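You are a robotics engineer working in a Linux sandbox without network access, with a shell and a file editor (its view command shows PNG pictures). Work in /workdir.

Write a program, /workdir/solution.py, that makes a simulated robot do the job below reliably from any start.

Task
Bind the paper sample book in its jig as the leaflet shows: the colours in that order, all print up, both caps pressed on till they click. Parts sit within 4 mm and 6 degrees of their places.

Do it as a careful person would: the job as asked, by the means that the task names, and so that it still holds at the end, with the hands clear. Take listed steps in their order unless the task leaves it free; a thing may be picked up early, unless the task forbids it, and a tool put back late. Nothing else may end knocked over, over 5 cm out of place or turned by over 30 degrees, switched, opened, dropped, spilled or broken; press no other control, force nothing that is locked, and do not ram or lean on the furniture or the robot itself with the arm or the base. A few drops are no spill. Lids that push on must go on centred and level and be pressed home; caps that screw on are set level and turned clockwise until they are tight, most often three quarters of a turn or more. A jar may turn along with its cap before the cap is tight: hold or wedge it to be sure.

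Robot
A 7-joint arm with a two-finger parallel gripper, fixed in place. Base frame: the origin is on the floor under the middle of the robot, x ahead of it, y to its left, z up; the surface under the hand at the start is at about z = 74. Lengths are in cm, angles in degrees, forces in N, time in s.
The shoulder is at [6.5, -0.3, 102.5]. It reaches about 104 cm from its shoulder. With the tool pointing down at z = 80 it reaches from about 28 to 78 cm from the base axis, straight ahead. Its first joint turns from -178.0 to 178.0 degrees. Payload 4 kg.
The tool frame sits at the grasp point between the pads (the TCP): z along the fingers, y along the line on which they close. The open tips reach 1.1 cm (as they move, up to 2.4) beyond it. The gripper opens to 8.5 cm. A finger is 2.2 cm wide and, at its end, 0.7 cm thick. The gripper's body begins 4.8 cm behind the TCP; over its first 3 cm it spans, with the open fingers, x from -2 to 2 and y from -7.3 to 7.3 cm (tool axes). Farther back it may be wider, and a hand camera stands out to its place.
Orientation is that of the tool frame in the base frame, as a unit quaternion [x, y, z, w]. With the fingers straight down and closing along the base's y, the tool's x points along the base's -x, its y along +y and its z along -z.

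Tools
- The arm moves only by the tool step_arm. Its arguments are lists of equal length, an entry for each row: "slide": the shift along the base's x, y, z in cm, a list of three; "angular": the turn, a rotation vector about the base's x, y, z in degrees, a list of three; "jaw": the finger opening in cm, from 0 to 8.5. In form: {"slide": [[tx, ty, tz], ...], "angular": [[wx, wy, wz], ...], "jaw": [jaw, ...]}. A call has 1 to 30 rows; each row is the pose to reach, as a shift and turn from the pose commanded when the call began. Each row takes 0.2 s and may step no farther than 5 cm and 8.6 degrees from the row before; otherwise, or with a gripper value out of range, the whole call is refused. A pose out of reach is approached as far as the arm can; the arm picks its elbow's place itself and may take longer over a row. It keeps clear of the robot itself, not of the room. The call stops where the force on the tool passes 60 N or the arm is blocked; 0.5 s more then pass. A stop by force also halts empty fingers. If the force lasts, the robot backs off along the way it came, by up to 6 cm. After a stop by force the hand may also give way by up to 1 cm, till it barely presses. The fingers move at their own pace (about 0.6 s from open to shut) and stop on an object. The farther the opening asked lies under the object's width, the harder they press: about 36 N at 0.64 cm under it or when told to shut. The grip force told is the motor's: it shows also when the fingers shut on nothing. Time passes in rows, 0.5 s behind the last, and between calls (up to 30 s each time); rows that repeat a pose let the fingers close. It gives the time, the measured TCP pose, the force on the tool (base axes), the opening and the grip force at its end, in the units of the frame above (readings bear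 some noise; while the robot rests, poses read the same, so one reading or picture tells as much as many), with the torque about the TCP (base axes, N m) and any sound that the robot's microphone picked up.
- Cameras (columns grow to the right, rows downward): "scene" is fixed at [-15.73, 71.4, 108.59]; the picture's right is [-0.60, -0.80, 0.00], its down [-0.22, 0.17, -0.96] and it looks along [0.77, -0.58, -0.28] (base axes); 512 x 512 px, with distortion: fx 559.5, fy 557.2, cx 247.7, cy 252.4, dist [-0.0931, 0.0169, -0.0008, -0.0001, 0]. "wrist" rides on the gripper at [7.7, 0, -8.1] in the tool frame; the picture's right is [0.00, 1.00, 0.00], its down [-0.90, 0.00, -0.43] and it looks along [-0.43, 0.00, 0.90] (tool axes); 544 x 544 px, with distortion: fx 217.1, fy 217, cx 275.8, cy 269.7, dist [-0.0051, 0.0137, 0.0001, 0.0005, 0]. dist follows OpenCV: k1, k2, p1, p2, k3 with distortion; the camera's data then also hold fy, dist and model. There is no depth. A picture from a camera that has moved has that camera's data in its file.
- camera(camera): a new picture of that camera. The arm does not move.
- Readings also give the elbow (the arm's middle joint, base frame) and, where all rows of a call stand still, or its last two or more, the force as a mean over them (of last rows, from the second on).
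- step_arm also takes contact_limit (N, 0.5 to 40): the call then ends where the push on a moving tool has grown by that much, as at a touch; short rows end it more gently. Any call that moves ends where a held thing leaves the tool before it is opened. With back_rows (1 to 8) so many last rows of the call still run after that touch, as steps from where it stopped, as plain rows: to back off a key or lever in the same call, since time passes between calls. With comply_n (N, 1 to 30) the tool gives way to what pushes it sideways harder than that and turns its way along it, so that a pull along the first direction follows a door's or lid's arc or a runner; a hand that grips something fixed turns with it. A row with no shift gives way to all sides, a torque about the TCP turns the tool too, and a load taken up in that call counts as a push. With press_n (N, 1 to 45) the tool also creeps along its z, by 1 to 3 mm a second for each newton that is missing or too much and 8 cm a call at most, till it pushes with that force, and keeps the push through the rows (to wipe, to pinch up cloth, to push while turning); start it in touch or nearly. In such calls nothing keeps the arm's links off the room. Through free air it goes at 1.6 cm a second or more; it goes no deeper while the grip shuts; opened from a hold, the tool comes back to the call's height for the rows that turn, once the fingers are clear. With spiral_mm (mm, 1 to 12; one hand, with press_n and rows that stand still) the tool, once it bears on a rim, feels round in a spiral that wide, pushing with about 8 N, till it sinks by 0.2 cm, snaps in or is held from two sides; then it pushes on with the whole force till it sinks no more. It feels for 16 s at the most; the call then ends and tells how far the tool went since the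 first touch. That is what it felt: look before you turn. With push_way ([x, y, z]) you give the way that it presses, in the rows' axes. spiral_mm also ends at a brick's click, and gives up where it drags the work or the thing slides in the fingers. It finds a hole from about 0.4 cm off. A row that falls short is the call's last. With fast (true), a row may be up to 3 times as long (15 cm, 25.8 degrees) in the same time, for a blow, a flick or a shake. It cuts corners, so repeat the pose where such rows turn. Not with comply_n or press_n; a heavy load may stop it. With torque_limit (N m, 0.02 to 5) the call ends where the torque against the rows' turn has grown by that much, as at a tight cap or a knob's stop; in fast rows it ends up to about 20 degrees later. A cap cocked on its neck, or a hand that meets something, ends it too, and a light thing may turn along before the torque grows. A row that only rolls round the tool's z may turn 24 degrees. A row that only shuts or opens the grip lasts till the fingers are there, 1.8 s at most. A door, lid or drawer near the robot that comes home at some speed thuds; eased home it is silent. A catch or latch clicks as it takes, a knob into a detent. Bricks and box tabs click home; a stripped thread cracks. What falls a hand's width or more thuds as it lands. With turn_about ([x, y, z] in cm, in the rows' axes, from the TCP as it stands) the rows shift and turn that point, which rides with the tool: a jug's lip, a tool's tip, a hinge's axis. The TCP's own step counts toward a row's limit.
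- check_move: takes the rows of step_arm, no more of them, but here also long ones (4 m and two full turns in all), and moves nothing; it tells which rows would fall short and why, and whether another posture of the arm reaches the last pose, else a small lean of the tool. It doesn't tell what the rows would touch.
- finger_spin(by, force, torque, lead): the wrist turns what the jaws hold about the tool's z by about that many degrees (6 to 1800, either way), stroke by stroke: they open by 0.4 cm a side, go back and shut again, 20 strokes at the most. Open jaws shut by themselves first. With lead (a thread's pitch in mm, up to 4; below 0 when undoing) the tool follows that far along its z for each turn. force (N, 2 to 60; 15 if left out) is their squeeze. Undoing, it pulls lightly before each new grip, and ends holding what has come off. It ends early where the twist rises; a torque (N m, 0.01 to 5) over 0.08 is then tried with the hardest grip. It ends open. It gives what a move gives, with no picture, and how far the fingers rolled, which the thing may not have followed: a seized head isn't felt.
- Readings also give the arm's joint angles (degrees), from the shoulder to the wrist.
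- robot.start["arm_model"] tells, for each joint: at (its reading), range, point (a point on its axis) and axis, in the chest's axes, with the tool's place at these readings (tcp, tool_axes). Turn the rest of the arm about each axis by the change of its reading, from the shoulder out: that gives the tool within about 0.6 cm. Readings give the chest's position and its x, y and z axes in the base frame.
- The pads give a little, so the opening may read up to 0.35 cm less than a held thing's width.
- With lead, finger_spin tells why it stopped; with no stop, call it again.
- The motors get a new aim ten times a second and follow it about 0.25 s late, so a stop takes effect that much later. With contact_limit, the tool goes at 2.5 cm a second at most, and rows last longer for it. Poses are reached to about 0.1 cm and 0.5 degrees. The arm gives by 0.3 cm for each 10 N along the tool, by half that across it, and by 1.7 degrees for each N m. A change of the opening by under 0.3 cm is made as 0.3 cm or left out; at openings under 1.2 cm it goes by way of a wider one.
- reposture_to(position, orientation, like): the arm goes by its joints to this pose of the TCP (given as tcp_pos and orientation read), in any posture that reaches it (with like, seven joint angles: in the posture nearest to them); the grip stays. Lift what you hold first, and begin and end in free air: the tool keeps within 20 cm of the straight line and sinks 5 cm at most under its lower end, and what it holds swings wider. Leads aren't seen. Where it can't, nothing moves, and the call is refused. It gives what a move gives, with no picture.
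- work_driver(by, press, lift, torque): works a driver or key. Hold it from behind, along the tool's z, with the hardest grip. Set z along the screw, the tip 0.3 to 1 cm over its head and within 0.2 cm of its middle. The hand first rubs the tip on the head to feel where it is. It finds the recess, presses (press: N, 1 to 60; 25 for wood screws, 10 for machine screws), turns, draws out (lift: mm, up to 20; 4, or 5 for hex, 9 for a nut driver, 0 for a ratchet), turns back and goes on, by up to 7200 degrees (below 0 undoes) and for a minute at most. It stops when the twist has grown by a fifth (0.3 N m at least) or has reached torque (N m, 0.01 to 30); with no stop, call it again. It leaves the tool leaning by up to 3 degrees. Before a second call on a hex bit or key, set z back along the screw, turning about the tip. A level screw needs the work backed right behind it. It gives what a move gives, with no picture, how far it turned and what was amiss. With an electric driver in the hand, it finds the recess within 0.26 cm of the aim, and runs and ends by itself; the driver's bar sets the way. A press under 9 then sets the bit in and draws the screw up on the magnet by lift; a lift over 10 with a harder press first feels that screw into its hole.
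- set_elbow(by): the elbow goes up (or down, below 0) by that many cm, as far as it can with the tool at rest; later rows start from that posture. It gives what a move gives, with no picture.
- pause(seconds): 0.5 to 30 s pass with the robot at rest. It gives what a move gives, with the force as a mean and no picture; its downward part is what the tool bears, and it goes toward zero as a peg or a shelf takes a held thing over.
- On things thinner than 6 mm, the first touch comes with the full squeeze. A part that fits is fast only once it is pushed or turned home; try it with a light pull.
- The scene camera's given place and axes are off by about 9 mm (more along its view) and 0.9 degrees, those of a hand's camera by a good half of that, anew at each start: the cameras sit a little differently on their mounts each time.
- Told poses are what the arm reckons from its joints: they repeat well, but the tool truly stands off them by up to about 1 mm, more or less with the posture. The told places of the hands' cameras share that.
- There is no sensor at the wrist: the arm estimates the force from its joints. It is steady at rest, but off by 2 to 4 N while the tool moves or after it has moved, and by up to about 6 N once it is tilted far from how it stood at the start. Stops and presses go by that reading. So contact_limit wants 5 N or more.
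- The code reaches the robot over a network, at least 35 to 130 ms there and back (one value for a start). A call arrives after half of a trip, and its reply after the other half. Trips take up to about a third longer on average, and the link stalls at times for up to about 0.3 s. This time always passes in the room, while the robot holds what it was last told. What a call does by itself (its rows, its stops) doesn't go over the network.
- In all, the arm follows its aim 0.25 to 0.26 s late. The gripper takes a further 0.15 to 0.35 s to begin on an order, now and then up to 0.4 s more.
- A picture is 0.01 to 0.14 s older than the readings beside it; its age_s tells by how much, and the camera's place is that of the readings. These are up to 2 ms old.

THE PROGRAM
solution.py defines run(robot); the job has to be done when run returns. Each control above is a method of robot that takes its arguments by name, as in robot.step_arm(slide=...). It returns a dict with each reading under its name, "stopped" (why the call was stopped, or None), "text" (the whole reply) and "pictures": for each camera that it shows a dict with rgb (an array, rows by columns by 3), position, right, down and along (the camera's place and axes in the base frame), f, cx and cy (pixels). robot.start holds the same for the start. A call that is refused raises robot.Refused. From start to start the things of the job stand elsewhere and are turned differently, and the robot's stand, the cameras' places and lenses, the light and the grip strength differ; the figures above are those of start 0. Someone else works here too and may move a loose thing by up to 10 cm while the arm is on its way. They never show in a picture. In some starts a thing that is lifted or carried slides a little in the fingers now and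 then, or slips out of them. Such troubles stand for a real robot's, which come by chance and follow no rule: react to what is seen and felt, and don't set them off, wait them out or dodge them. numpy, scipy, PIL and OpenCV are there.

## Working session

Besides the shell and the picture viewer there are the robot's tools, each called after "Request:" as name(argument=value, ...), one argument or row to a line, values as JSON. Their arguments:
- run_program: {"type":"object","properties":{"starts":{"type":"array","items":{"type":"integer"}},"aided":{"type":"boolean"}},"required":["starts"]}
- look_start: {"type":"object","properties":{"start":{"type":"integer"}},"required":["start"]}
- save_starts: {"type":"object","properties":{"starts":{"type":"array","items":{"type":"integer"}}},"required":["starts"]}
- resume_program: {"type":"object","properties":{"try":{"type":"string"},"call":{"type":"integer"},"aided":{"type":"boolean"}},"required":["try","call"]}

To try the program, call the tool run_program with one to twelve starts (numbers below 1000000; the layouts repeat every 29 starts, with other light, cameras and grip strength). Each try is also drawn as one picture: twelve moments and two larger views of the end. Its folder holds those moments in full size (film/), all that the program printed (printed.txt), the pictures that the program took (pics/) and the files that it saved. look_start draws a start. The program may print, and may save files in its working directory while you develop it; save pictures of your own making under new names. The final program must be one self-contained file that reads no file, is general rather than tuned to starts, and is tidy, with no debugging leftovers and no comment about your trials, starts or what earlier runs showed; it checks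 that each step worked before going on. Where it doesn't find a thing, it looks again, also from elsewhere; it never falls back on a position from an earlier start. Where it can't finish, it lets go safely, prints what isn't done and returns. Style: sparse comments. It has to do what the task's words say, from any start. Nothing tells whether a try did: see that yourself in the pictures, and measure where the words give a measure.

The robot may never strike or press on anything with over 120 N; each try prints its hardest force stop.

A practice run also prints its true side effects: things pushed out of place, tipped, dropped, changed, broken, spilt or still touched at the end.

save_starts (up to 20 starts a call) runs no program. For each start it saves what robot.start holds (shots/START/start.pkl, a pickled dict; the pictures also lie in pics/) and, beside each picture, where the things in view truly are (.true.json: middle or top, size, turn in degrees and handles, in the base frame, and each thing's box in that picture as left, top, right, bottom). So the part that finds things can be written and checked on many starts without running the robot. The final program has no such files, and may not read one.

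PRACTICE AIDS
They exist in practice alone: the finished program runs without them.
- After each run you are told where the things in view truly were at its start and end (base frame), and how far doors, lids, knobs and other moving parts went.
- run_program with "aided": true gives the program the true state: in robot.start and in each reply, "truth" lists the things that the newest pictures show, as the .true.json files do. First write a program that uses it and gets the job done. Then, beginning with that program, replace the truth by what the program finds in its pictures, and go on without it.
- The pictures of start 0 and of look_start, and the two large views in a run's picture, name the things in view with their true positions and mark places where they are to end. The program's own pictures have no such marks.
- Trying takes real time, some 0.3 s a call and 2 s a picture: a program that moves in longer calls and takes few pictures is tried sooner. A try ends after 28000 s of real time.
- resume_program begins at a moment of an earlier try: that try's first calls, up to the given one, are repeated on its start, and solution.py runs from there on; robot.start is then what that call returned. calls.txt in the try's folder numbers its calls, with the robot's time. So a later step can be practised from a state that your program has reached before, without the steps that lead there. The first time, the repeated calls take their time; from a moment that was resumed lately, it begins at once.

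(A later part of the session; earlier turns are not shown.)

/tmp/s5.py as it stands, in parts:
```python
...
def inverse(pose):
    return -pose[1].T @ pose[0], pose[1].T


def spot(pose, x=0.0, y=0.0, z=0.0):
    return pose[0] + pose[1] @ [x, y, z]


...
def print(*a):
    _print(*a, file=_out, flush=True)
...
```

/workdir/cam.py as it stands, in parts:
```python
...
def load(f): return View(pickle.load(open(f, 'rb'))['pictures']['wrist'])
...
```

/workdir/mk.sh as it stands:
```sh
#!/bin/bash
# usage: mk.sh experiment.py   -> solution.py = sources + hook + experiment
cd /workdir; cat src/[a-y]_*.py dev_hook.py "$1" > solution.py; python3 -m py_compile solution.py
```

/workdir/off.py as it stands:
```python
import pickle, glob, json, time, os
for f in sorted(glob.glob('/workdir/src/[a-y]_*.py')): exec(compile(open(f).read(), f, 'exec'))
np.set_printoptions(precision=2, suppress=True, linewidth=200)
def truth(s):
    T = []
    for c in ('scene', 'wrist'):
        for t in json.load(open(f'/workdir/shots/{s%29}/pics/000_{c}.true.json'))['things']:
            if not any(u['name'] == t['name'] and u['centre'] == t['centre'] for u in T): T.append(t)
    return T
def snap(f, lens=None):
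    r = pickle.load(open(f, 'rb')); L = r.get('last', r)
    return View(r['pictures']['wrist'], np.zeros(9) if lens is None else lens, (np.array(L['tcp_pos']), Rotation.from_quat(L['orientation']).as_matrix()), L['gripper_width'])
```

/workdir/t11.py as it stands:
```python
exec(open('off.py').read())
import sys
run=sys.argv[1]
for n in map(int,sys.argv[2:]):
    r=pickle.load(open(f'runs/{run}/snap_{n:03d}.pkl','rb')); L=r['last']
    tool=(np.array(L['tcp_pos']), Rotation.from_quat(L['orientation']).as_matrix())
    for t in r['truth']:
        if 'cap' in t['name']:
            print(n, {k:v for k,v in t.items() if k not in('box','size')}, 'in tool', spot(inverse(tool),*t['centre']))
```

Request:
resume_program(
  try="015_start8",
  call=428,
  aided=true,
)

```text
start 8: the program ran to its end; ended at 769 s after 142 calls; force stops 0; side effects: none; picture: runs/017_start8/film.png
truly, at the start (base frame, cm): binding jig middle [47.7, 23.3, 76.3], turned -133.0 degrees; grey punched board middle [30.5, 39.7, 76.0], turned -45.0 degrees; purple sample pad middle [74.7, 8.9, 76.2], turned -45.0 degrees; blue sample pad middle [32.6, 64.4, 76.2], turned -45.0 degrees; green sample pad middle [70.1, 26.9, 76.2], turned -45.0 degrees; yellow sample pad middle [19.2, 51.0, 76.2], turned -45.0 degrees; orange sample pad middle [63.4, 20.2, 76.2], turned -45.0 degrees; red sample pad middle [37.2, 46.4, 76.2], turned -45.0 degrees; pink sample pad middle [81.4, 15.6, 76.2], turned -45.0 degrees; white sample pad middle [25.9, 57.7, 76.2], turned -45.0 degrees; black title board middle [43.9, 53.1, 76.0], turned -45.0 degrees; brass binding post middle [55.2, 14.2, 79.0], turned -45.0 degrees; brass binding post middle [59.5, 10.0, 79.0], turned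 -45.0 degrees; brass post cap middle [79.0, 29.4, 74.8], turned -51.0 degrees; brass post cap middle [57.0, 4.1, 75.8], turned -54.0 degrees
truly, at the end (base frame, cm): binding jig middle [47.7, 23.3, 76.3], turned -133.0 degrees; grey punched board middle [47.8, 23.2, 77.5], turned -132.0 degrees; purple sample pad middle [47.8, 23.3, 78.0], turned -133.0 degrees; blue sample pad middle [47.8, 23.3, 78.7], turned -133.0 degrees; green sample pad middle [47.7, 23.4, 79.4], turned -134.0 degrees; yellow sample pad middle [47.8, 23.3, 80.1], turned -133.0 degrees; orange sample pad middle [47.8, 23.4, 80.8], turned -133.0 degrees; red sample pad middle [47.8, 23.4, 81.5], turned -133.0 degrees; pink sample pad middle [47.8, 23.3, 82.2], turned -133.0 degrees; white sample pad middle [47.8, 23.3, 82.9], turned -133.0 degrees; black title board middle [47.8, 23.3, 83.4], turned -133.0 degrees; brass post cap middle [50.3, 28.5, 84.3], turned -14.0 degrees; brass post cap middle [52.8, 26.2, 84.3], turned -75.0 degrees; sample book board middle [50.3, 33.3, 74.9], turned -45.0 degrees; sample book leaflet middle [80.4, 49.4, 87.3], turned -45.0 degrees
truly, parts that move: brown mailer right inner wall turns from 90 (shut) to 0 (open) degrees: -0 at the start, -0 to -0 on the way, -0 at the end
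finished
```

```bash
cd /workdir && grep -E '^(cap on|cap top|pressed|stub|===|held)|contact_limit.: (10|20|30|40)' runs/017_start8/log.txt | cut -c1-130; ./mk.sh exp/full.py
```

```text
=== begin first cap 0
held first cap [-0.03  0.03  2.  ] [0.02 0.03 0.01] [-0.   -0.06 -0.  ] 1.0
held first cap [-0.06 -0.02  2.  ] [-0.04 -0.05 -0.  ] [ 0.   -0.21  0.  ] 0.95
stub [ 0.02  0.07 -0.2 ] 1.0
cap on [0.08 0.09 0.02]
[100] step {'contact_limit': 10} 706.9 [50.53, 28.67, 87.34] yaw 30.1 tilt 0.3 F [-1.8, 0.3, 9.6] M [-0.11, -0.15, 0.02] w 0.0 31.
cap top 0.49966373412971166 False
[101] step {'contact_limit': 20} 709.8 [50.64, 28.66, 87.28] yaw 30.1 tilt 0.4 F [-1.6, 1.0, 0.3] M [-0.15, -0.18, -0.05] w 0.0 30
pressed 20 True [50.64 28.66 87.28]
=== done first cap
=== begin second cap 102
held second cap [ 0.06 -0.05  1.94] [ 0.02 -0.05 -0.  ] [ 0.   -0.09  0.  ] 0.8
held second cap [ 0.03 -0.05  1.93] [-0.03 -0.   -0.01] [ 0.   -0.14  0.  ] 0.9
stub [ 0.08  0.07 -0.2 ] 1.0
cap on [ 0.06  0.05 -0.  ]
[139] step {'contact_limit': 10} 763.7 [53.02, 26.32, 87.39] yaw 29.7 tilt 0.4 F [-2.2, 1.6, 0.7] M [-0.23, -0.25, 0.11] w 0.0 30.
cap top 0.5496637341296946 False
[140] step {'contact_limit': 20} 766.4 [53.08, 26.38, 87.26] yaw 29.7 tilt 0.8 F [-1.7, 1.9, 1.1] M [-0.2, -0.15, 0.13] w 0.0 30.5
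pressed 20 True [53.08 26.38 87.26]
=== done second cap
```

Request:
run_program(
  starts=[1,2,6,9,11,12,14,16],
  aided=true,
)

```text
start 1: the program ran to its end; ended at 819 s after 588 calls; force stops 0; side effects: none; picture: runs/018_start1/film.png
truly, at the start (base frame, cm): binding jig middle [68.2, 18.9, 76.3], turned -137.0 degrees; grey punched board middle [41.1, 22.0, 76.0], turned -45.0 degrees; purple sample pad middle [85.3, -8.8, 76.2], turned -45.0 degrees; blue sample pad middle [43.2, 46.7, 76.2], turned -45.0 degrees; green sample pad middle [80.7, 9.3, 76.2], turned -45.0 degrees; yellow sample pad middle [29.8, 33.3, 76.2], turned -45.0 degrees; orange sample pad middle [74.0, 2.5, 76.2], turned -45.0 degrees; red sample pad middle [47.8, 28.7, 76.2], turned -45.0 degrees; pink sample pad middle [92.0, -2.1, 76.2], turned -45.0 degrees; white sample pad middle [36.5, 40.0, 76.2], turned -45.0 degrees; black title board middle [54.5, 35.4, 76.0], turned -45.0 degrees; brass binding post middle [65.8, -3.5, 79.0], turned -45.0 degrees; brass binding post middle [70.1, -7.7, 79.0], turned -45.0 degrees; brass post cap middle [77.7, -17.6, 75.8], turned 138.0 degrees; brass post cap middle [75.2, -6.3, 75.8], turned 166.0 degrees; sample book board middle [60.9, 15.6, 74.9], turned -45.0 degrees
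truly, at the end (base frame, cm): binding jig middle [68.2, 18.9, 76.3], turned -137.0 degrees; grey punched board middle [68.3, 19.0, 77.5], turned -137.0 degrees; purple sample pad middle [68.3, 18.9, 78.0], turned -137.0 degrees; blue sample pad middle [68.2, 18.9, 78.7], turned -137.0 degrees; green sample pad middle [68.2, 19.0, 79.4], turned -137.0 degrees; yellow sample pad middle [68.3, 18.9, 80.1], turned -137.0 degrees; orange sample pad middle [68.2, 18.9, 80.8], turned -137.0 degrees; red sample pad middle [68.3, 18.9, 81.5], turned -137.0 degrees; pink sample pad middle [68.3, 18.9, 82.2], turned -137.0 degrees; white sample pad middle [68.3, 18.9, 82.9], turned -137.0 degrees; black title board middle [68.3, 18.9, 83.4], turned -137.0 degrees; brass post cap middle [71.1, 24.0, 84.3], turned 171.0 degrees; brass post cap middle [73.5, 21.5, 84.3], turned 158.0 degrees; sample book board middle [60.9, 15.6, 74.9], turned -45.0 degrees; sample book leaflet middle [92.1, 37.7, 87.3], turned -43.0 degrees
finished

start 2: the program ran to its end; ended at 2040 s after 1171 calls; force stops 0; side effects: none; picture: runs/018_start2/film.png
truly, at the start (base frame, cm): binding jig middle [65.0, 32.2, 76.2], turned -134.0 degrees; grey punched board middle [41.1, 29.1, 76.0], turned -45.0 degrees; purple sample pad middle [85.3, -1.7, 76.2], turned -45.0 degrees; blue sample pad middle [43.2, 53.8, 76.2], turned -45.0 degrees; green sample pad middle [80.7, 16.3, 76.2], turned -45.0 degrees; yellow sample pad middle [29.8, 40.4, 76.2], turned -45.0 degrees; orange sample pad middle [74.0, 9.6, 76.2], turned -45.0 degrees; red sample pad middle [47.8, 35.8, 76.2], turned -45.0 degrees; pink sample pad middle [92.0, 5.0, 76.2], turned -45.0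 degrees; white sample pad middle [36.5, 47.1, 76.2], turned -45.0 degrees; black title board middle [54.5, 42.5, 76.0], turned -45.0 degrees; brass binding post middle [65.8, 3.6, 79.0], turned -45.0 degrees; brass binding post middle [70.1, -0.6, 79.0], turned -45.0 degrees; brass post cap middle [60.1, 1.4, 75.8], turned 48.0 degrees; sample book board middle [60.9, 22.7, 74.9], turned -45.0 degrees
truly, at the end (base frame, cm): binding jig middle [65.0, 32.2, 76.2], turned -134.0 degrees; grey punched board middle [65.2, 32.2, 77.4], turned -134.0 degrees; purple sample pad middle [65.1, 32.3, 77.9], turned -134.0 degrees; blue sample pad middle [65.2, 32.2, 78.6], turned -134.0 degrees; green sample pad middle [65.1, 32.3, 79.3], turned -134.0 degrees; yellow sample pad middle [65.1, 32.3, 80.0], turned -134.0 degrees; orange sample pad middle [65.2, 32.3, 80.7], turned -134.0 degrees; red sample pad middle [65.2, 32.3, 81.4], turned -134.0 degrees; pink sample pad middle [65.2, 32.3, 82.1], turned -134.0 degrees; white sample pad middle [65.2, 32.3, 82.8], turned -134.0 degrees; black title board middle [65.2, 32.3, 83.3], turned -134.0 degrees; brass post cap middle [75.5, 46.5, 74.8], turned -130.0 degrees; brass post cap middle [47.8, 35.8, 75.8], turned -141.0 degrees; sample book board middle [60.9, 22.7, 74.9], turned -45.0 degrees
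first cap: the first cap is not where it was
first cap: there is no way to grip the first cap
first cap: there is no way to grip the first cap
first cap: the first cap is not where it was
first cap: there is no way to grip the first cap
FAILED there is no way to grip the first cap

start 6: the program ran to its end; ended at 894 s after 662 calls; force stops 0; side effects: none; picture: runs/018_start6/film.png
truly, at the start (base frame, cm): binding jig middle [59.8, 30.1, 76.3], turned 11.0 degrees; grey punched board middle [41.1, 36.1, 76.0], turned -45.0 degrees; purple sample pad middle [85.3, 5.4, 76.2], turned -45.0 degrees; blue sample pad middle [43.2, 60.9, 76.2], turned -45.0 degrees; green sample pad middle [80.7, 23.4, 76.2], turned -45.0 degrees; yellow sample pad middle [29.8, 47.4, 76.2], turned -45.0 degrees; orange sample pad middle [74.0, 16.7, 76.2], turned -45.0 degrees; red sample pad middle [47.8, 42.9, 76.2], turned -45.0 degrees; pink sample pad middle [92.0, 12.1, 76.2], turned -45.0 degrees; white sample pad middle [36.5, 54.2, 76.2], turned -45.0 degrees; black title board middle [54.5, 49.6, 76.0], turned -45.0 degrees; brass binding post middle [65.8, 10.7, 79.0], turned -45.0 degrees; brass binding post middle [70.1, 6.4, 79.0], turned -45.0 degrees; brass post cap middle [84.7, -10.9, 74.8], turned 43.0 degrees; brass post cap middle [74.7, -9.9, 74.6], turned -45.0 degrees; sample book board middle [60.9, 29.8, 74.9], turned -45.0 degrees
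truly, at the end (base frame, cm): binding jig middle [59.8, 30.1, 76.3], turned 11.0 degrees; grey punched board middle [59.8, 30.2, 77.5], turned 12.0 degrees; purple sample pad middle [59.8, 30.1, 78.0], turned 12.0 degrees; blue sample pad middle [59.8, 30.1, 78.7], turned 12.0 degrees; green sample pad middle [59.8, 30.1, 79.4], turned 11.0 degrees; yellow sample pad middle [59.8, 30.1, 80.1], turned 12.0 degrees; orange sample pad middle [59.9, 30.1, 80.8], turned 11.0 degrees; red sample pad middle [59.9, 30.2, 81.5], turned 11.0 degrees; pink sample pad middle [59.9, 30.1, 82.2], turned 11.0 degrees; white sample pad middle [59.9, 30.2, 82.9], turned 11.0 degrees; black title board middle [59.9, 30.2, 83.4], turned 11.0 degrees; brass binding post middle [54.0, 30.7, 80.6], turned -17.0 degrees; brass post cap middle [54.7, 27.4, 84.3], turned 69.0 degrees; brass post cap middle [74.7, -9.9, 74.6], turned -45.0 degrees; sample book board middle [60.9, 29.8, 74.9], turned -45.0 degrees; sample book leaflet middle [80.2, 54.2, 87.3], turned -41.0 degrees
truly, parts that move: brown mailer right inner wall turns from 90 (shut) to 0 (open) degrees: -0 at the start, -0 to -0 on the way, -0 at the end
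pink: there is no way to grip the pink
second cap: the second cap is not where it was
second cap: the second cap is not where it was
second cap: the arm did not get there (out of reach)
second cap: the arm did not get there (out of reach)
second cap: the arm did not get there (out of reach)
FAILED the arm did not get there (out of reach)

start 9: the program ran to its end; ended at 732 s after 540 calls; force stops 0; side effects: none; picture: runs/018_start9/film.png
truly, at the start (base frame, cm): binding jig middle [68.5, 29.1, 76.2], turned -136.0 degrees; grey punched board middle [37.5, 32.6, 76.0], turned -45.0 degrees; purple sample pad middle [81.7, 1.8, 76.2], turned -45.0 degrees; blue sample pad middle [39.7, 57.3, 76.2], turned -45.0 degrees; green sample pad middle [77.1, 19.9, 76.2], turned -45.0 degrees; yellow sample pad middle [26.2, 43.9, 76.2], turned -45.0 degrees; orange sample pad middle [70.4, 13.2, 76.2], turned -45.0 degrees; red sample pad middle [44.3, 39.3, 76.2], turned -45.0 degrees; pink sample pad middle [88.5, 8.6, 76.2], turned -45.0 degrees; white sample pad middle [33.0, 50.6, 76.2], turned -45.0 degrees; black title board middle [51.0, 46.0, 76.0], turned -45.0 degrees; brass binding post middle [62.3, 7.1, 79.0], turned -45.0 degrees; brass binding post middle [66.5, 2.9, 79.0], turned -45.0 degrees; brass post cap middle [48.5, 15.3, 75.8], turned 10.0 degrees; brass post cap middle [52.8, 18.0, 75.8], turned 138.0 degrees; sample book board middle [57.3, 26.2, 74.9], turned -45.0 degrees
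truly, at the end (base frame, cm): binding jig middle [68.5, 29.1, 76.2], turned -135.0 degrees; grey punched board middle [68.7, 29.1, 77.4], turned -135.0 degrees; purple sample pad middle [68.7, 29.1, 77.9], turned -135.0 degrees; blue sample pad middle [68.7, 29.1, 78.6], turned -135.0 degrees; green sample pad middle [68.7, 29.1, 79.3], turned -136.0 degrees; yellow sample pad middle [68.7, 29.1, 80.0], turned -136.0 degrees; orange sample pad middle [68.7, 29.2, 80.7], turned -136.0 degrees; red sample pad middle [68.8, 29.1, 81.4], turned -135.0 degrees; pink sample pad middle [68.7, 29.2, 82.1], turned -136.0 degrees; white sample pad middle [68.8, 29.1, 82.8], turned -135.0 degrees; black title board middle [68.8, 29.1, 83.3], turned -135.0 degrees; brass post cap middle [73.9, 31.8, 84.1], turned -30.0 degrees; brass post cap middle [71.5, 34.2, 84.1], turned 146.0 degrees; sample book board middle [57.3, 26.2, 74.9], turned -45.0 degrees; sample book leaflet middle [83.0, 53.3, 87.3], turned -29.0 degrees
finished

start 11: the program ran to its end; ended at 702 s after 519 calls; force stops 0; side effects: none; picture: runs/018_start11/film.png
truly, at the start (base frame, cm): binding jig middle [40.2, 23.3, 76.3], turned -90.0 degrees; grey punched board middle [26.9, 36.1, 76.0], turned -45.0 degrees; purple sample pad middle [71.1, 5.4, 76.2], turned -45.0 degrees; blue sample pad middle [29.1, 60.9, 76.2], turned -45.0 degrees; green sample pad middle [66.5, 23.4, 76.2], turned -45.0 degrees; yellow sample pad middle [15.6, 47.4, 76.2], turned -45.0 degrees; orange sample pad middle [59.8, 16.7, 76.2], turned -45.0 degrees; red sample pad middle [33.7, 42.9, 76.2], turned -45.0 degrees; pink sample pad middle [77.9, 12.1, 76.2], turned -45.0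 degrees; white sample pad middle [22.3, 54.2, 76.2], turned -45.0 degrees; black title board middle [40.4, 49.6, 76.0], turned -45.0 degrees; brass binding post middle [51.7, 10.7, 79.0], turned -45.0 degrees; brass binding post middle [55.9, 6.4, 79.0], turned -45.0 degrees; brass post cap middle [64.9, -8.1, 75.8], turned -14.0 degrees; brass post cap middle [74.8, -6.7, 74.8], turned -122.0 degrees
truly, at the end (base frame, cm): binding jig middle [40.2, 23.3, 76.3], turned -90.0 degrees; grey punched board middle [40.2, 23.4, 77.5], turned -91.0 degrees; purple sample pad middle [40.2, 23.4, 78.0], turned -91.0 degrees; blue sample pad middle [40.2, 23.4, 78.7], turned -91.0 degrees; green sample pad middle [40.1, 23.4, 79.4], turned -91.0 degrees; yellow sample pad middle [40.2, 23.4, 80.1], turned -91.0 degrees; orange sample pad middle [40.2, 23.4, 80.8], turned -91.0 degrees; red sample pad middle [40.2, 23.4, 81.5], turned -91.0 degrees; pink sample pad middle [40.2, 23.5, 82.2], turned -91.0 degrees; white sample pad middle [40.2, 23.5, 82.9], turned -91.0 degrees; black title board middle [40.2, 23.5, 83.4], turned -91.0 degrees; brass post cap middle [41.9, 29.0, 84.3], turned 17.0 degrees; brass post cap middle [38.5, 29.0, 84.3], turned -33.0 degrees; sample book board middle [46.7, 29.8, 74.9], turned -45.0 degrees; sample book leaflet middle [69.6, 57.5, 87.3], turned -45.0 degrees
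finished

start 12: the program ran to its end; ended at 834 s after 628 calls; force stops 0; side effects: none; picture: runs/018_start12/film.png
truly, at the start (base frame, cm): binding jig middle [67.8, 32.7, 76.2], turned -123.0 degrees; grey punched board middle [37.5, 32.6, 76.0], turned -45.0 degrees; purple sample pad middle [81.7, 1.8, 76.2], turned -45.0 degrees; blue sample pad middle [39.7, 57.3, 76.2], turned -45.0 degrees; green sample pad middle [77.1, 19.9, 76.2], turned -45.0 degrees; yellow sample pad middle [26.2, 43.9, 76.2], turned -45.0 degrees; orange sample pad middle [70.4, 13.2, 76.2], turned -45.0 degrees; red sample pad middle [44.3, 39.3, 76.2], turned -45.0 degrees; pink sample pad middle [88.5, 8.6, 76.2], turned -45.0 degrees; white sample pad middle [33.0, 50.6, 76.2], turned -45.0 degrees; black title board middle [51.0, 46.0, 76.0], turned -45.0 degrees; brass binding post middle [62.3, 7.1, 79.0], turned -45.0 degrees; brass binding post middle [66.5, 2.9, 79.0], turned -45.0 degrees; brass post cap middle [63.5, 19.7, 75.8], turned -54.0 degrees; brass post cap middle [62.5, -1.4, 75.8], turned 67.0 degrees; sample book board middle [57.3, 26.2, 74.9], turned -45.0 degrees
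truly, at the end (base frame, cm): binding jig middle [67.8, 32.7, 76.2], turned -123.0 degrees; grey punched board middle [67.9, 32.8, 77.4], turned -123.0 degrees; purple sample pad middle [67.9, 32.8, 77.9], turned -123.0 degrees; blue sample pad middle [67.9, 32.8, 78.6], turned -124.0 degrees; green sample pad middle [67.9, 32.8, 79.3], turned -124.0 degrees; yellow sample pad middle [67.9, 32.9, 80.0], turned -123.0 degrees; orange sample pad middle [67.9, 32.8, 80.7], turned -123.0 degrees; red sample pad middle [67.9, 32.9, 81.4], turned -123.0 degrees; pink sample pad middle [68.0, 32.8, 82.1], turned -123.0 degrees; white sample pad middle [68.0, 32.8, 82.8], turned -123.0 degrees; black title board middle [68.0, 32.9, 83.3], turned -123.0 degrees; brass post cap middle [72.4, 36.6, 84.0], turned -29.0 degrees; brass post cap middle [69.6, 38.5, 84.1], turned 115.0 degrees; sample book leaflet middle [82.7, 54.4, 87.3], turned -58.0 degrees; sample book board middle [57.3, 26.2, 74.9], turned -45.0 degrees
second cap: there is no way to bring the cap to its post
second cap: there is no way to bring the cap to its post
second cap: there is no way to bring the cap to its post
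finished

start 14: the program ran to its end; ended at 776 s after 549 calls; force stops 0; side effects: none; picture: runs/018_start14/film.png
truly, at the start (base frame, cm): binding jig middle [67.1, 34.3, 76.3], turned 86.0 degrees; grey punched board middle [37.5, 32.6, 76.0], turned -45.0 degrees; purple sample pad middle [81.7, 1.8, 76.2], turned -45.0 degrees; blue sample pad middle [39.7, 57.3, 76.2], turned -45.0 degrees; green sample pad middle [77.1, 19.9, 76.2], turned -45.0 degrees; yellow sample pad middle [26.2, 43.9, 76.2], turned -45.0 degrees; orange sample pad middle [70.4, 13.2, 76.2], turned -45.0 degrees; red sample pad middle [44.3, 39.3, 76.2], turned -45.0 degrees; pink sample pad middle [88.5, 8.6, 76.2], turned -45.0 degrees; white sample pad middle [33.0, 50.6, 76.2], turned -45.0 degrees; black title board middle [51.0, 46.0, 76.0], turned -45.0 degrees; brass binding post middle [62.3, 7.1, 79.0], turned -45.0 degrees; brass binding post middle [66.5, 2.9, 79.0], turned -45.0 degrees; brass post cap middle [92.7, 12.4, 75.8], turned 40.0 degrees; brass post cap middle [66.4, 9.1, 75.8], turned -50.0 degrees; address label middle [15.1, 79.5, 81.6], turned -45.0 degrees
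truly, at the end (base frame, cm): binding jig middle [67.1, 34.3, 76.3], turned 86.0 degrees; grey punched board middle [67.2, 34.3, 77.5], turned 86.0 degrees; purple sample pad middle [67.1, 34.3, 78.0], turned 86.0 degrees; blue sample pad middle [67.1, 34.3, 78.7], turned 86.0 degrees; green sample pad middle [67.2, 34.3, 79.4], turned 86.0 degrees; yellow sample pad middle [67.2, 34.3, 80.1], turned 86.0 degrees; orange sample pad middle [67.2, 34.3, 80.8], turned 86.0 degrees; red sample pad middle [67.2, 34.3, 81.5], turned 86.0 degrees; pink sample pad middle [67.2, 34.3, 82.2], turned 86.0 degrees; white sample pad middle [67.1, 34.4, 82.9], turned 87.0 degrees; black title board middle [67.1, 34.4, 83.4], turned 87.0 degrees; brass post cap middle [68.5, 28.7, 84.3], turned 57.0 degrees; brass post cap middle [65.1, 28.9, 84.3], turned -33.0 degrees; sample book board middle [57.3, 26.2, 74.9], turned -45.0 degrees; sample book leaflet middle [77.0, 56.5, 87.3], turned -45.0 degrees
black: it slipped out of the fingers
finished

start 16: the program ran to its end; ended at 882 s after 586 calls; force stops 0; side effects: none; picture: runs/018_start16/film.png
truly, at the start (base frame, cm): binding jig middle [44.4, 18.4, 76.3], turned 53.0 degrees; grey punched board middle [30.5, 32.6, 76.0], turned -45.0 degrees; purple sample pad middle [74.7, 1.8, 76.2], turned -45.0 degrees; blue sample pad middle [32.6, 57.3, 76.2], turned -45.0 degrees; green sample pad middle [70.1, 19.9, 76.2], turned -45.0 degrees; yellow sample pad middle [19.2, 43.9, 76.2], turned -45.0 degrees; orange sample pad middle [63.4, 13.2, 76.2], turned -45.0 degrees; red sample pad middle [37.2, 39.3, 76.2], turned -45.0 degrees; pink sample pad middle [81.4, 8.6, 76.2], turned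 -45.0 degrees; white sample pad middle [25.9, 50.6, 76.2], turned -45.0 degrees; black title board middle [43.9, 46.0, 76.0], turned -45.0 degrees; brass binding post middle [55.2, 7.1, 79.0], turned -45.0 degrees; brass binding post middle [59.5, 2.9, 79.0], turned -45.0 degrees; brass post cap middle [56.4, -6.4, 74.6], turned 138.0 degrees; brass post cap middle [72.7, -12.2, 74.6], turned 100.0 degrees; sample book board middle [50.3, 26.2, 74.9], turned -45.0 degrees
truly, at the end (base frame, cm): binding jig middle [44.4, 18.4, 76.3], turned 53.0 degrees; grey punched board middle [44.5, 18.4, 77.5], turned 53.0 degrees; purple sample pad middle [44.5, 18.4, 78.0], turned 53.0 degrees; blue sample pad middle [44.5, 18.4, 78.7], turned 53.0 degrees; green sample pad middle [44.5, 18.4, 79.4], turned 53.0 degrees; yellow sample pad middle [44.5, 18.4, 80.1], turned 53.0 degrees; orange sample pad middle [44.5, 18.5, 80.8], turned 54.0 degrees; red sample pad middle [44.6, 18.4, 81.5], turned 53.0 degrees; pink sample pad middle [44.5, 18.4, 82.2], turned 53.0 degrees; white sample pad middle [44.6, 18.4, 82.9], turned 53.0 degrees; black title board middle [44.6, 18.4, 83.4], turned 53.0 degrees; brass post cap middle [42.5, 13.0, 84.3], turned 151.0 degrees; brass post cap middle [39.8, 15.0, 84.3], turned 119.0 degrees; sample book board middle [50.3, 26.2, 74.9], turned -45.0 degrees
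truly, parts that move: brown mailer right inner wall turns from 90 (shut) to 0 (open) degrees: -0 at the start, -0 to -0 on the way, -0 at the end
finished
```

```bash
cd /workdir && cat > lf.sh <<'E'
#!/bin/bash
# lf.sh run 'from' nlines : log without plain moves
awk -v p="$2" 'f||index($0,p){f=1;print}' runs/$1/log.txt | awk '/^\[[0-9]+\] snap/{s=$3; next} /^\[[0-9]+\] step  /&&!/reach|heard|stopp/{next} /^  disc|^jig /{next} {if(s!=""){printf "s%s ", s; s=""}; print}' | head -${3:-60} | sed -E "s/ M \[[^]]*\]//; s/step //; s/stopped in row ([0-9]+): the force on the tool ch[^[]*/STOP \1 /; s/'contact_limit'/cl/; s/np.float[0-9]*//g" | cut -c1-${4:-190}
E
chmod +x lf.sh; ./lf.sh 018_start2 'begin first cap' 42; echo; ./lf.sh 018_start6 'begin second cap' 30 330
```

```text
=== begin first cap 505
s130 cap shares [0.88 0.85 0.56 0.5  0.54 0.52 0.5  0.48 0.57 0.58 0.49 0.47 0.39 0.5 ] [ 80.81 -18.44  74.58] [-0.02 -0.03  1.  ]
bore [(-0.2195586), 0.15] True [ 80.81 -18.45  74.58] [-0. -0.  1.] 0.8583333333333333
s131 confirm first cap [ 80.82 -18.46  74.58] [ 0.01 -0.01 -0.  ] [0.08 0.23 0.  ] 0.68
s132 confirm first cap [ 80.8  -18.46  74.58] [-0.02 -0.   -0.  ] [ 0.12 -0.   -0.  ] 0.68
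[524] {cl: 8} 703.3 [80.55, -18.2, 76.8] yaw -43.8 tilt 23.8 F [-0.4, 1.4, -0.4] w 2.36 0.2  
s133   searched 0.78 0.97
held first cap [-0.99  0.09  2.67] [-0.35  0.09  0.38] [ -0.   -11.24   0.  ] 0.97
s134   searched 0.7 0.88
held first cap [-1.41  0.06  2.92] [-0.42 -0.03  0.25] [-0.  -0.1 -0. ] 0.88
stub [ 0.07  0.01 -0.2 ] 0.475
[537] {cl: 9} 722.5 [67.35, 37.24, 87.19] yaw 31.3 tilt 35.2 F [-0.2, -0.4, 3.8] w 1.59 41.2  
cap on [ 0.02  0.06 -0.39]
[538]  724.3 [67.33, 37.18, 87.07] yaw 31.3 tilt 35.2 F [0.6, 1.2, 0.6] w 3.25 0.0  ['heard: thud']
s135 confirm first cap [67.83 37.31 84.38] [ 0.02 -0.09  0.  ] [0.03 0.02 0.  ] 0.2
first cap: the first cap is not where it was
s138 cap in place [-0.07 -0.02 -0.01] 0.2835080216328303
=== begin first cap 549
s158 cap shares [0.85 0.84 0.63 0.51 0.53 0.58 0.57 0.61 0.67 0.48 0.49 0.57 0.5  0.61] [60.09  1.36 75.8 ] [0. 0. 1.]
bore [(-0.33880228), 0.15] True [60.09  1.36 75.79] [-0. -0.  1.] 0.85
s159 confirm first cap [60.13  1.35 75.79] [ 0.04 -0.02 -0.  ] [-0.24  0.32  0.  ] 0.72
s160 confirm first cap [60.12  1.35 75.79] [-0.01  0.01 -0.  ] [ 0.44  0.13 -0.  ] 0.82
[626] {cl: 8} 873.7 [60.14, 1.4, 77.75] yaw 1.4 tilt -0.3 F [-0.1, 1.5, 1.6] w 3.16 0.1  
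[632] {cl: 6} 885.8 [47.75, 35.73, 77.84] yaw 44.9 tilt -0.4 F [1.1, 1.5, 2.8] w 1.59 41.7 STOP 9 
s163 cap shares [0.88 0.9  0.59 0.61 0.62 0.65 0.67 0.59 0.58 0.62 0.69 0.45 0.55 0.62] [47.71 35.66 75.59] [-0.01  0.04 -1.  ]
bore [(-0.5082992), 0.15] True [47.71 35.65 75.78] [ 0. -0.  1.] 0.8833333333333333
s164 confirm first cap [47.71 35.61 75.79] [ 0.   -0.04  0.  ] [-0.1  -0.22 -0.  ] 0.9
s165 confirm first cap [47.71 35.66 75.79] [-0.    0.05  0.  ] [ 0.02 -0.11  0.  ] 0.75
[654] {cl: 8} 938.2 [47.71, 35.7, 77.81] yaw 40.3 tilt -0.0 F [2.1, 1.8, 0.3] w 3.2 0.0  
[660] {cl: 6} 948.7 [47.76, 35.74, 77.9] yaw 44.9 tilt -0.0 F [-0.6, 1.7, 2.2] w 1.59 41.5 STOP 9 
s168 cap shares [0.86 0.84 0.6  0.53 0.6  0.63 0.57 0.55 0.55 0.53 0.57 0.42 0.51 0.55] [47.72 35.65 75.86] [ 0.02 -0.02  1.  ]
bore [(-0.47778368), 0.15] True [47.73 35.65 75.79] [ 0. -0.  1.] 0.8833333333333333
s169 confirm first cap [47.69 35.67 75.8 ] [-0.04  0.02  0.  ] [ 0.55 -0.19 -0.  ] 0.88
s170 confirm first cap [47.69 35.65 75.8 ] [-0.   -0.02  0.  ] [-0.09 -0.15 -0.  ] 0.82
[682] {cl: 8} 1000.0 [47.69, 35.63, 77.88] yaw 40.7 tilt 0.7 F [0.1, 3.2, 0.4] w 3.2 0.0  
[688] {cl: 6} 1009.8 [47.8, 35.69, 77.9] yaw 44.9 tilt 0.4 F [-0.7, -0.6, 6.9] w 1.59 41.6  
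s173 cap shares [0.88 0.82 0.54 0.57 0.56 0.64 0.62 0.55 0.62 0.54 0.62 0.53 0.47 0.54] [47.85 35.68 75.87] [0. 0. 1.]
bore [(-0.4883144), 0.15] True [47.86 35.69 75.8 ] [ 0. -0.  1.] 0.875
s174 confirm first cap [47.87 35.66 75.8 ] [ 0.   -0.02  0.  ] [ 0.05 -0.23 -0.  ] 0.95
s175 confirm first cap [47.83 35.7  75.81] [-0.03  0.03  0.  ] [ 0.19 -0.09  0.  ] 0.85
[710] {cl: 8} 1060.6 [47.89, 35.69, 77.89] yaw 40.5 tilt 0.4 F [0.7, 0.0, 1.6] w 3.16 0.1  
[716] {cl: 6} 1070.3 [47.85, 35.73, 77.9] yaw 45.0 tilt 0.2 F [0.1, -0.4, 5.1] w 1.56 41.9  

=== begin second cap 599
s131 cap shares [0.78 0.81 0.45 0.37 0.41 0.53 0.47 0.39 0.4  0.44 0.52 0.49 0.45 0.33] [74.67 -9.93 74.6 ] [-0.06 -0.01 -1.  ]
bore [(0.5178952), 0.15] True [74.69 -9.93 74.61] [-0. -0. -1.] 0.7833333333333333
s132 confirm second cap [74.72 -9.89 74.61] [0.03 0.04 0.  ] [ 0.13 -0.24 -0.  ] 0.8
s133 confirm second cap [74.68 -9.89 74.61] [-0.03  0.   -0.  ] [ 0.35 -0.13  0.  ] 0.35
second cap: the second cap is not where it was
=== begin second cap 617
s136 cap shares [0.8  0.83 0.5  0.43 0.47 0.51 0.44 0.42 0.56 0.42 0.48 0.48 0.43 0.42] [74.68 -9.92 74.62] [-0.07 -0.02 -1.  ]
bore [(0.5145537), 0.15] True [74.7  -9.92 74.62] [ 0.  0. -1.] 0.8
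s137 confirm second cap [74.67 -9.94 74.62] [-0.03 -0.02 -0.  ] [-0.09 -0.31 -0.  ] 0.35
second cap: the second cap is not where it was
=== begin second cap 633
s139 [642]  863.6 [73.97, -13.39, 88.56] yaw 19.4 tilt 24.0 F [2.8, -1.0, -0.5] w 8.53 0.1  ['out of reach, approached as far as the arm can: row 5 (row 5: joint 7 at its end (1 is at the shoulder); short by 0.7 cm and 5.0 degrees)']
second cap: the arm did not get there (out of reach)
=== begin second cap 643
s141 [652]  879.6 [61.53, 26.42, 88.53] yaw 65.0 tilt 21.6 F [0.8, -0.2, 0.9] w 8.53 0.0  ['out of reach, approached as far as the arm can: row 7 (row 7: joint 7 at its end (1 is at the shoulder); short by 0.8 cm and 8.0 degrees)']
second cap: the arm did not get there (out of reach)
=== begin second cap 653
s143 [662]  894.2 [61.46, 26.43, 88.6] yaw 64.4 tilt 21.8 F [1.3, -1.6, 1.9] w 8.53 0.0  ['out of reach, approached as far as the arm can: row 7 (row 7: joint 7 at its end (1 is at the shoulder); short by 0.8 cm and 8.0 degrees)']
second cap: the arm did not get there (out of reach)
FAILED the arm did not get there (out of reach)
lens [ 0.09 -0.43  0.88  0.24  0.81  0.03  0.06 -0.03  0.23] floor 74.0207779626065
```

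```bash
cd /workdir && ./lf.sh 018_start6 'begin pink' 8; echo; ./lf.sh 018_start12 'begin second cap' 40; echo;  ./lf.sh 018_start14 'begin black' 24
```

```text
=== begin pink 409
pink: there is no way to grip the pink
=== begin pink 410
s93 confirm pink [91.94 12.07 76.54] [ 0.04  0.01 -0.07] [-0.55  0.03 -0.15] 1.0
s94 confirm pink [91.94 12.05 76.53] [-0.01 -0.02 -0.01] [-0.12 -0.03 -0.04] 1.0
[424] {cl: 8} 559.8 [88.75, 15.26, 77.88] yaw -45.3 tilt 62.1 F [2.3, -0.9, 1.0] w 7.24 0.1  
s95 held pink [0.94 0.02 4.66] [0.04 0.02 0.01] [ 0.3   0.   -0.04] 1.0
s96 held pink [ 0.88 -0.01  4.67] [-0.06 -0.03  0.01] [-0.35 -0.08 -0.66] 1.0

=== begin second cap 499
s117 cap shares [0.92 0.94 0.6  0.6  0.58 0.52 0.54 0.65 0.62 0.61 0.61 0.55 0.59 0.68] [63.53 19.54 75.6 ] [ 0.04  0.02 -1.  ]
bore [(-0.23840415), 0.15] True [63.52 19.54 75.8 ] [-0. -0.  1.] 0.9
s118 confirm second cap [63.54 19.56 75.8 ] [0.02 0.02 0.  ] [-0.09 -0.32 -0.  ] 0.88
s119 confirm second cap [63.52 19.58 75.8 ] [-0.02  0.03  0.  ] [ 0.3  -0.21  0.  ] 0.92
[518] {cl: 8} 682.4 [63.14, 19.45, 77.85] yaw 18.6 tilt 12.3 F [0.1, -0.7, -0.2] w 3.15 0.0  
s120 held second cap [0.   0.13 2.11] [0.05 0.13 0.  ] [ 0.   -0.06 -0.  ] 0.88
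second cap: there is no way to bring the cap to its post
[526] {cl: 6} 693.0 [63.05, 19.53, 77.86] yaw 18.6 tilt 12.3 F [1.0, 0.3, 1.0] w 1.6 35.9 STOP 10 
=== begin second cap 529
s123 cap shares [0.98 0.98 0.65 0.57 0.66 0.51 0.59 0.62 0.6  0.61 0.55 0.52 0.57 0.69] [63.49 19.53 75.84] [ 0.01 -0.04  1.  ]
bore [(-0.25103146), 0.15] True [63.49 19.52 75.8 ] [-0. -0.  1.] 0.95
s124 confirm second cap [63.47 19.53 75.8 ] [-0.03  0.01  0.  ] [-0.31 -0.51 -0.  ] 0.9
s125 confirm second cap [63.47 19.56 75.8 ] [0.01 0.03 0.  ] [ 0.15 -0.44  0.  ] 0.95
[548] {cl: 8} 723.2 [63.02, 19.4, 78.0] yaw 18.7 tilt 12.7 F [-1.2, -1.4, -0.2] w 3.25 0.1  
s126 held second cap [-0.01  0.1   2.28] [-0.    0.1   0.01] [-0.   -0.38 -0.  ] 0.96
second cap: there is no way to bring the cap to its post
[556] {cl: 6} 734.3 [62.97, 19.55, 78.03] yaw 18.7 tilt 13.1 F [-0.4, 0.1, -0.5] w 1.6 35.7 STOP 11 
=== begin second cap 559
s129 cap shares [0.94 0.92 0.66 0.6  0.6  0.6  0.59 0.64 0.61 0.65 0.58 0.56 0.53 0.7 ] [63.48 19.55 75.81] [-0.03  0.01  1.  ]
bore [(-0.27308184), 0.15] True [63.48 19.55 75.8 ] [-0.  0.  1.] 0.9416666666666667
s130 confirm second cap [63.45 19.56 75.8 ] [-0.03  0.01  0.  ] [-0.14 -0.65  0.  ] 0.88
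s131 confirm second cap [63.45 19.57 75.8 ] [0.   0.01 0.  ] [-0.19 -0.36 -0.  ] 0.92
[578] {cl: 8} 764.9 [63.01, 19.46, 77.97] yaw 18.8 tilt 12.8 F [0.5, -1.0, -1.8] w 3.19 0.0  
s132 held second cap [-0.07  0.11  2.23] [-0.02  0.11  0.  ] [-0.   -0.16 -0.  ] 0.96
second cap: there is no way to bring the cap to its post
[586] {cl: 6} 776.0 [62.96, 19.53, 77.95] yaw 18.8 tilt 13.1 F [-0.7, -1.4, -0.4] w 1.6 35.3 STOP 11 
=== begin second cap 589
s135 cap shares [0.92 0.92 0.52 0.64 0.62 0.61 0.48 0.61 0.64 0.67 0.62 0.57 0.48 0.7 ] [63.44 19.54 75.87] [-0.06 -0.01  1.  ]
bore [(-0.22755098), 0.15] True [63.45 19.54 75.82] [-0.  0.  1.] 0.95
s136 confirm second cap [63.45 19.56 75.82] [-0.    0.02  0.  ] [-0.29 -0.66  0.  ] 0.9
s137 confirm second cap [63.48 19.57 75.82] [0.03 0.01 0.  ] [-0.03 -0.29  0.  ] 0.95
[608] {cl: 8} 806.1 [63.1, 19.45, 78.04] yaw 18.7 tilt 12.9 F [0.7, -1.0, -0.8] w 3.25 0.1  
s138 held second cap [-0.17  0.11  2.26] [-0.05  0.11 -0.  ] [ 0.   -0.08  0.  ] 0.88
s139 held second cap [-0.2   0.12  2.25] [-0.02  0.01 -0.  ] [ 0.   -0.09  0.  ] 0.92
stub [ 0.09  0.02 -0.2 ] 0.7333333333333333
[619] {cl: 9} 819.6 [72.21, 36.42, 86.39] yaw 43.8 tilt 12.3 F [-1.0, -1.3, 2.9] w 1.6 35.9  
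cap on [ 0.03 -0.03 -0.23]
s140 confirm second cap [72.49 36.59 84.36] [ 0.02  0.02 -0.01] [-0.64  0.72 -0.  ] 0.92
[625] {cl: 10} 827.5 [72.7, 36.7, 87.32] yaw 30.0 tilt 20.2 F [-0.5, -0.3, 1.6] w 0.0 25.8  

=== begin black 416
s97 confirm black [50.88 46.08 76.13] [-0.04  0.04 -0.05] [-0.15 -0.13  0.04] 0.94
s98 confirm black [50.89 46.05 76.11] [ 0.01 -0.02 -0.02] [ 0.02  0.03 -0.04] 0.97
[424] {cl: 8} 605.0 [50.88, 46.03, 77.46] yaw 135.0 tilt -0.2 F [-1.4, 0.1, 2.5] w 7.29 0.0  
s99 held black [-0.02 -0.04  1.33] [-0.03 -0.04 -0.03] [-0.35 -0.    0.01] 0.85
[429]  613.6 [59.24, 42.02, 88.6] yaw 18.8 tilt 0.0 F [-1.0, -0.4, -0.1] w 4.75 0.0 stopped in row 17: the held thing left the tool; the commanded pose is now the measured on 
black: it slipped out of the fingers
=== begin black 432
s103 confirm black [58.81 41.92 77.08] [ 0.03 -0.02 -0.05] [0.49 0.57 0.08] 0.9
s104 confirm black [58.81 41.92 77.07] [-0.01  0.   -0.01] [0.21 0.15 0.02] 0.86
[445] {cl: 8} 637.2 [58.61, 41.9, 78.37] yaw 24.9 tilt 6.1 F [-2.1, 0.2, 1.7] w 7.24 0.2  
s105 held black [ 0.03 -0.06  1.31] [-0.01 -0.06 -0.05] [ 0.39  0.34 -0.04] 0.83
s106   searched 0.8 0.81
held black [0.07 0.08 1.34] [0.03 0.13 0.04] [0.27 0.14 0.06] 0.8
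[459] {cl: 6} 656.1 [67.13, 34.32, 85.61] yaw -93.6 tilt -0.9 F [-1.0, 0.0, 1.5] w 5.59 28.7  
lower 83.97794220632414 [0. 0. 0.] -0.01145109803647415
s107 held black [0.04 0.06 1.33] [-0.03 -0.02 -0.01] [-0.08  0.11 -0.06] 0.92
[462] {cl: 8} 658.0 [67.11, 34.3, 85.37] yaw -93.6 tilt -1.0 F [-4.0, 0.7, 0.8] w 5.59 28.5  
lower 83.68692516145053 [0. 0. 0.] 0.049642091242759534
s108 hang black [0.87 0.66 0.79] [-0.01  0.   -0.14] [0.57 0.41 0.05]
=== done black
=== begin first cap 466
s111 cap shares [0.89 0.9  0.68 0.71 0.57 0.43 0.6  0.72 0.72 0.68 0.72 0.56 0.57 0.66] [92.61 12.4  75.66] [ 0.03 -0.01 -1.  ]
bore [(-0.31632006), 0.15] True [92.64 12.4  75.8 ] [ 0. -0.  1.] 0.8666666666666667
```

```bash
cd /workdir && python3 t11.py 018_start2 132 133 134 135 | grep -v '60.1, 1.4' | cut -c1-170; python3 capv.py 018_start2:131,132,133,134,135 018_start6:132,133,137 018_start12:120,139; python3 - <<'E'
import pickle
for r in ('018_start2','018_start9','018_start12'):
    for t in pickle.load(open(f'/workdir/runs/{r}/snap_030.pkl','rb'))['truth']:
        if 'jig' in t['name']: print(r,{k:v for k,v in t.items() if k!='box'})
E
sed -n '631,642p' runs/018_start6/calls.txt | cut -c1-150; grep -A14 '^\[63[2-3]\]' runs/018_start6/log.txt | grep step | cut -c1-90
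```

```text
132 {'name': 'brass post cap', 'centre': [80.8, -18.4, 74.6], 'yaw': -123.0, 'tilt': 0, 'foot_top_z': [74.0, 75.2]} in tool [-1.6  -0.04  4.51]
133 {'name': 'brass post cap', 'centre': [80.8, -18.4, 76.5], 'yaw': -123.0, 'tilt': 0, 'foot_top_z': [75.9, 77.1]} in tool [-0.65 -0.    2.27]
134 {'name': 'brass post cap', 'centre': [66.8, 36.8, 86.5], 'yaw': -45.0, 'tilt': 11, 'foot_top_z': [85.7, 87.3]} in tool [-0.66  0.07  2.26]
135 {'name': 'brass post cap', 'centre': [75.5, 46.5, 74.8], 'yaw': -130.0, 'tilt': 142, 'foot_top_z': [73.8, 75.9]} in tool [ 0.83 -3.67 19.34]
018_start2 {'name': 'binding jig', 'centre': [65.0, 32.2, 76.2], 'size': [18.0, 9.0, 2.2], 'yaw': -134.0, 'tilt': 1, 'foot_top_z': [75.0, 77.4]}
018_start9 {'name': 'binding jig', 'centre': [68.5, 29.1, 76.2], 'size': [18.0, 9.0, 2.2], 'yaw': -136.0, 'tilt': 1, 'foot_top_z': [75.0, 77.4]}
018_start12 {'name': 'binding jig', 'centre': [67.8, 32.7, 76.2], 'size': [18.0, 9.0, 2.2], 'yaw': -123.0, 'tilt': 1, 'foot_top_z': [74.9, 77.5]}
631 847.4 s step_arm
632 847.4 s camera
633 848.8 s step_arm
634 852.5 s step_arm
635 854.1 s step_arm
636 854.1 s camera
637 855.8 s step_arm
638 858.7 s step_arm
639 860.1 s step_arm
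640 860.2 s camera
641 861.5 s step_arm
642 863.6 s step_arm
[633] step  848.8 [73.41, -10.43, 89.56] yaw 22.2 tilt 54.8 F [1.4, -0.3, -1.1] M [-0.1, 0
[634] step  852.5 [72.99, -2.44, 88.51] yaw -78.0 tilt 27.7 F [1.6, -0.3, -0.9] M [-0.05, 
[635] step  854.1 [72.98, -2.45, 79.2] yaw -77.9 tilt 27.8 F [1.9, 0.6, -0.1] M [-0.11, 0.
[637] step  855.8 [72.98, -2.49, 88.62] yaw -78.0 tilt 27.7 F [1.6, -0.7, -0.8] M [0.03, 0
[638] step  858.7 [67.97, -8.98, 88.57] yaw -8.0 tilt 14.9 F [3.3, 0.1, 0.3] M [-0.1, 0.58
[639] step  860.1 [67.93, -8.93, 80.85] yaw -8.1 tilt 14.7 F [0.6, -0.7, 0.3] M [0.04, 0.2
[641] step  861.5 [68.04, -9.03, 88.51] yaw -8.1 tilt 14.7 F [0.5, 0.4, -1.5] M [-0.21, 0.
[642] step  863.6 [73.97, -13.39, 88.56] yaw 19.4 tilt 24.0 F [2.8, -1.0, -0.5] M [-0.03, 
[643] step  864.6 [73.99, -13.34, 89.58] yaw 19.4 tilt 23.9 F [2.7, -0.2, -0.6] M [-0.12, 
[644] step  869.9 [52.28, 37.32, 88.67] yaw -41.5 tilt 37.8 F [3.0, -1.7, 1.8] M [0.32, 0.
```

View /workdir/v/a.png

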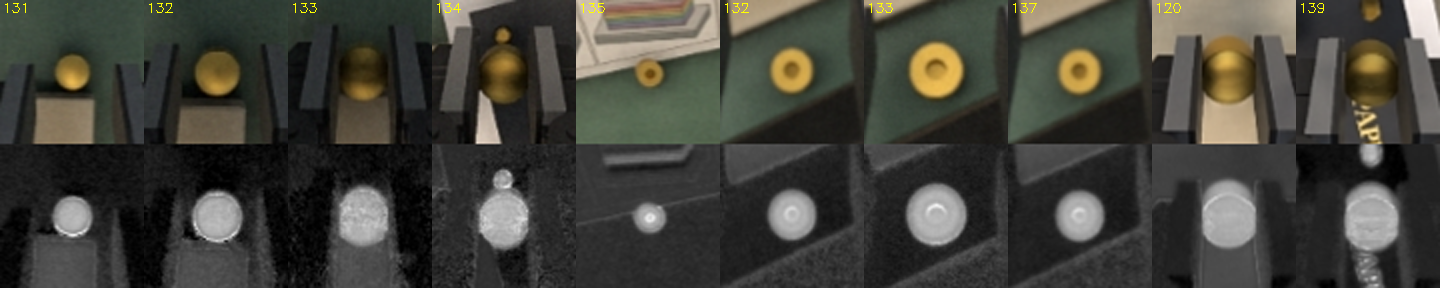

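```bash
cd /workdir && cat > t15.py <<'E'
exec(open('off.py').read())
import re,sys
def helds(run):
    n=None
    for line in open(f'runs/{run}/log.txt'):
        m=re.match(r'\[\d+\] snap (\d+)',line)
        if m: n=int(m[1])
        if line.startswith(('held','confirm')):
            name=re.match(r'\w+ ([a-z ]+) \[',line)[1]; arr=[np.array(a.split(),float) for a in re.findall(r'\[([^]]*)\]',line)]
            r=pickle.load(open(f'runs/{run}/snap_{n:03d}.pkl','rb')); L=r['last']
            tool=(np.array(L['tcp_pos']), Rotation.from_quat(L['orientation']).as_matrix())
            key=name.split()[-1]; ts=[t for t in r['truth'] or [] if (key in t['name'].split()[0] or t['name'].endswith(key))]
            t=min(ts,key=lambda t:np.linalg.norm(t['centre']-tool[0])) if ts else None
            yield line.split()[0],n,name,arr,tool,t,float(line.split()[-1])
if __name__=='__main__':
  for run in sorted(os.path.basename(d) for a in sys.argv[1:] for d in glob.glob(f'runs/{a}*')):
    if not os.path.exists(f'runs/{run}/log.txt'): continue
    prev=None; count=0
    for kind,n,name,arr,tool,t,share in helds(run):
        if kind=='confirm' or t is None: prev=None; continue
        loc=spot(inverse(tool),*t['centre']); count+=1
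        if prev is not None and (np.linalg.norm(loc-prev[0])>0.2):
            print(run,n,name,'true shift tool',loc-prev[0],'world',tool[1]@(loc-prev[0]),'tilt',prev[1],t['tilt'],'tooltilt %.0f'%np.degrees(np.arcsin(tool[1][2,0])),'est',arr[1],arr[2],share)
        prev=loc,t['tilt']
E
python3 t15.py 014 015 018 | cut -c1-220
```

```text
014_start3 46 purple true shift tool [-0.4   0.02  0.89] world [ 0.07 -0.09 -0.97] tilt 0 3 tooltilt 31 est [-0.23  0.11  0.22] [ 0.7  -5.56  0.12] 0.86
014_start3 97 pink true shift tool [-0.04 -0.    0.37] world [ 0.04  0.03 -0.37] tilt 0 1 tooltilt -1 est [-0.02 -0.03  0.3 ] [ 0.33 -2.09  0.1 ] 0.66
014_start5 82 pink true shift tool [-0.21 -0.07  0.49] world [ 0.1  -0.   -0.53] tilt 0 0 tooltilt 30 est [-0.04 -0.02  0.49] [ 0.12 -1.11  0.08] 0.76
014_start5 92 white true shift tool [ 0.05 -0.04  0.55] world [ 0.02  0.06 -0.55] tilt 0 0 tooltilt -0 est [ 0.21  0.01 -0.17] [ 0.4  -8.25 -0.17] 0.83
015_start0 117 first cap true shift tool [-0.03 -0.   -0.47] world [-0.04 -0.01  0.47] tilt 0 2 tooltilt 1 est [-0.14 -0.02 -0.08] [  0.   -12.37  -0.  ] 0.87
015_start0 139 second cap true shift tool [-0.01  0.1  -0.26] world [ 0.03 -0.1   0.26] tilt 1 3 tooltilt 0 est [-0.1  -0.01 -0.2 ] [ 0.  0. -0.] 0.85
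015_start5 52 blue true shift tool [0.04 0.02 0.56] world [ 0.04  0.   -0.56] tilt 0 1 tooltilt -0 est [0.16 0.01 0.62] [0.1  0.18 0.06] 0.96
015_start5 86 pink true shift tool [0.05 0.02 0.46] world [ 0.05  0.   -0.46] tilt 0 0 tooltilt -0 est [0.13 0.07 0.43] [-0.1  -0.27  0.12] 0.97
018_start12 48 purple true shift tool [0.08 0.05 0.31] world [ 0.09  0.04 -0.31] tilt 0 0 tooltilt 0 est [0.06 0.14 0.34] [0.01 0.11 0.13] 0.95
018_start14 60 green true shift tool [ 0.07 -0.07  0.18] world [ 0.06 -0.08 -0.18] tilt 0 3 tooltilt 0 est [-0.1   0.11  0.14] [-0.08  2.46  0.29] 1.0
018_start2 75 yellow true shift tool [0.09 0.06 0.31] world [ 0.11  0.02 -0.31] tilt 0 0 tooltilt 0 est [-0.06  0.08  0.39] [-0.34  0.11 -0.28] 0.98
018_start2 87 red true shift tool [-0.02  0.08  0.6 ] world [ 0.04 -0.07 -0.6 ] tilt 0 0 tooltilt -0 est [-0.05  0.1   0.51] [-0.83 -0.89 -0.15] 0.9
```

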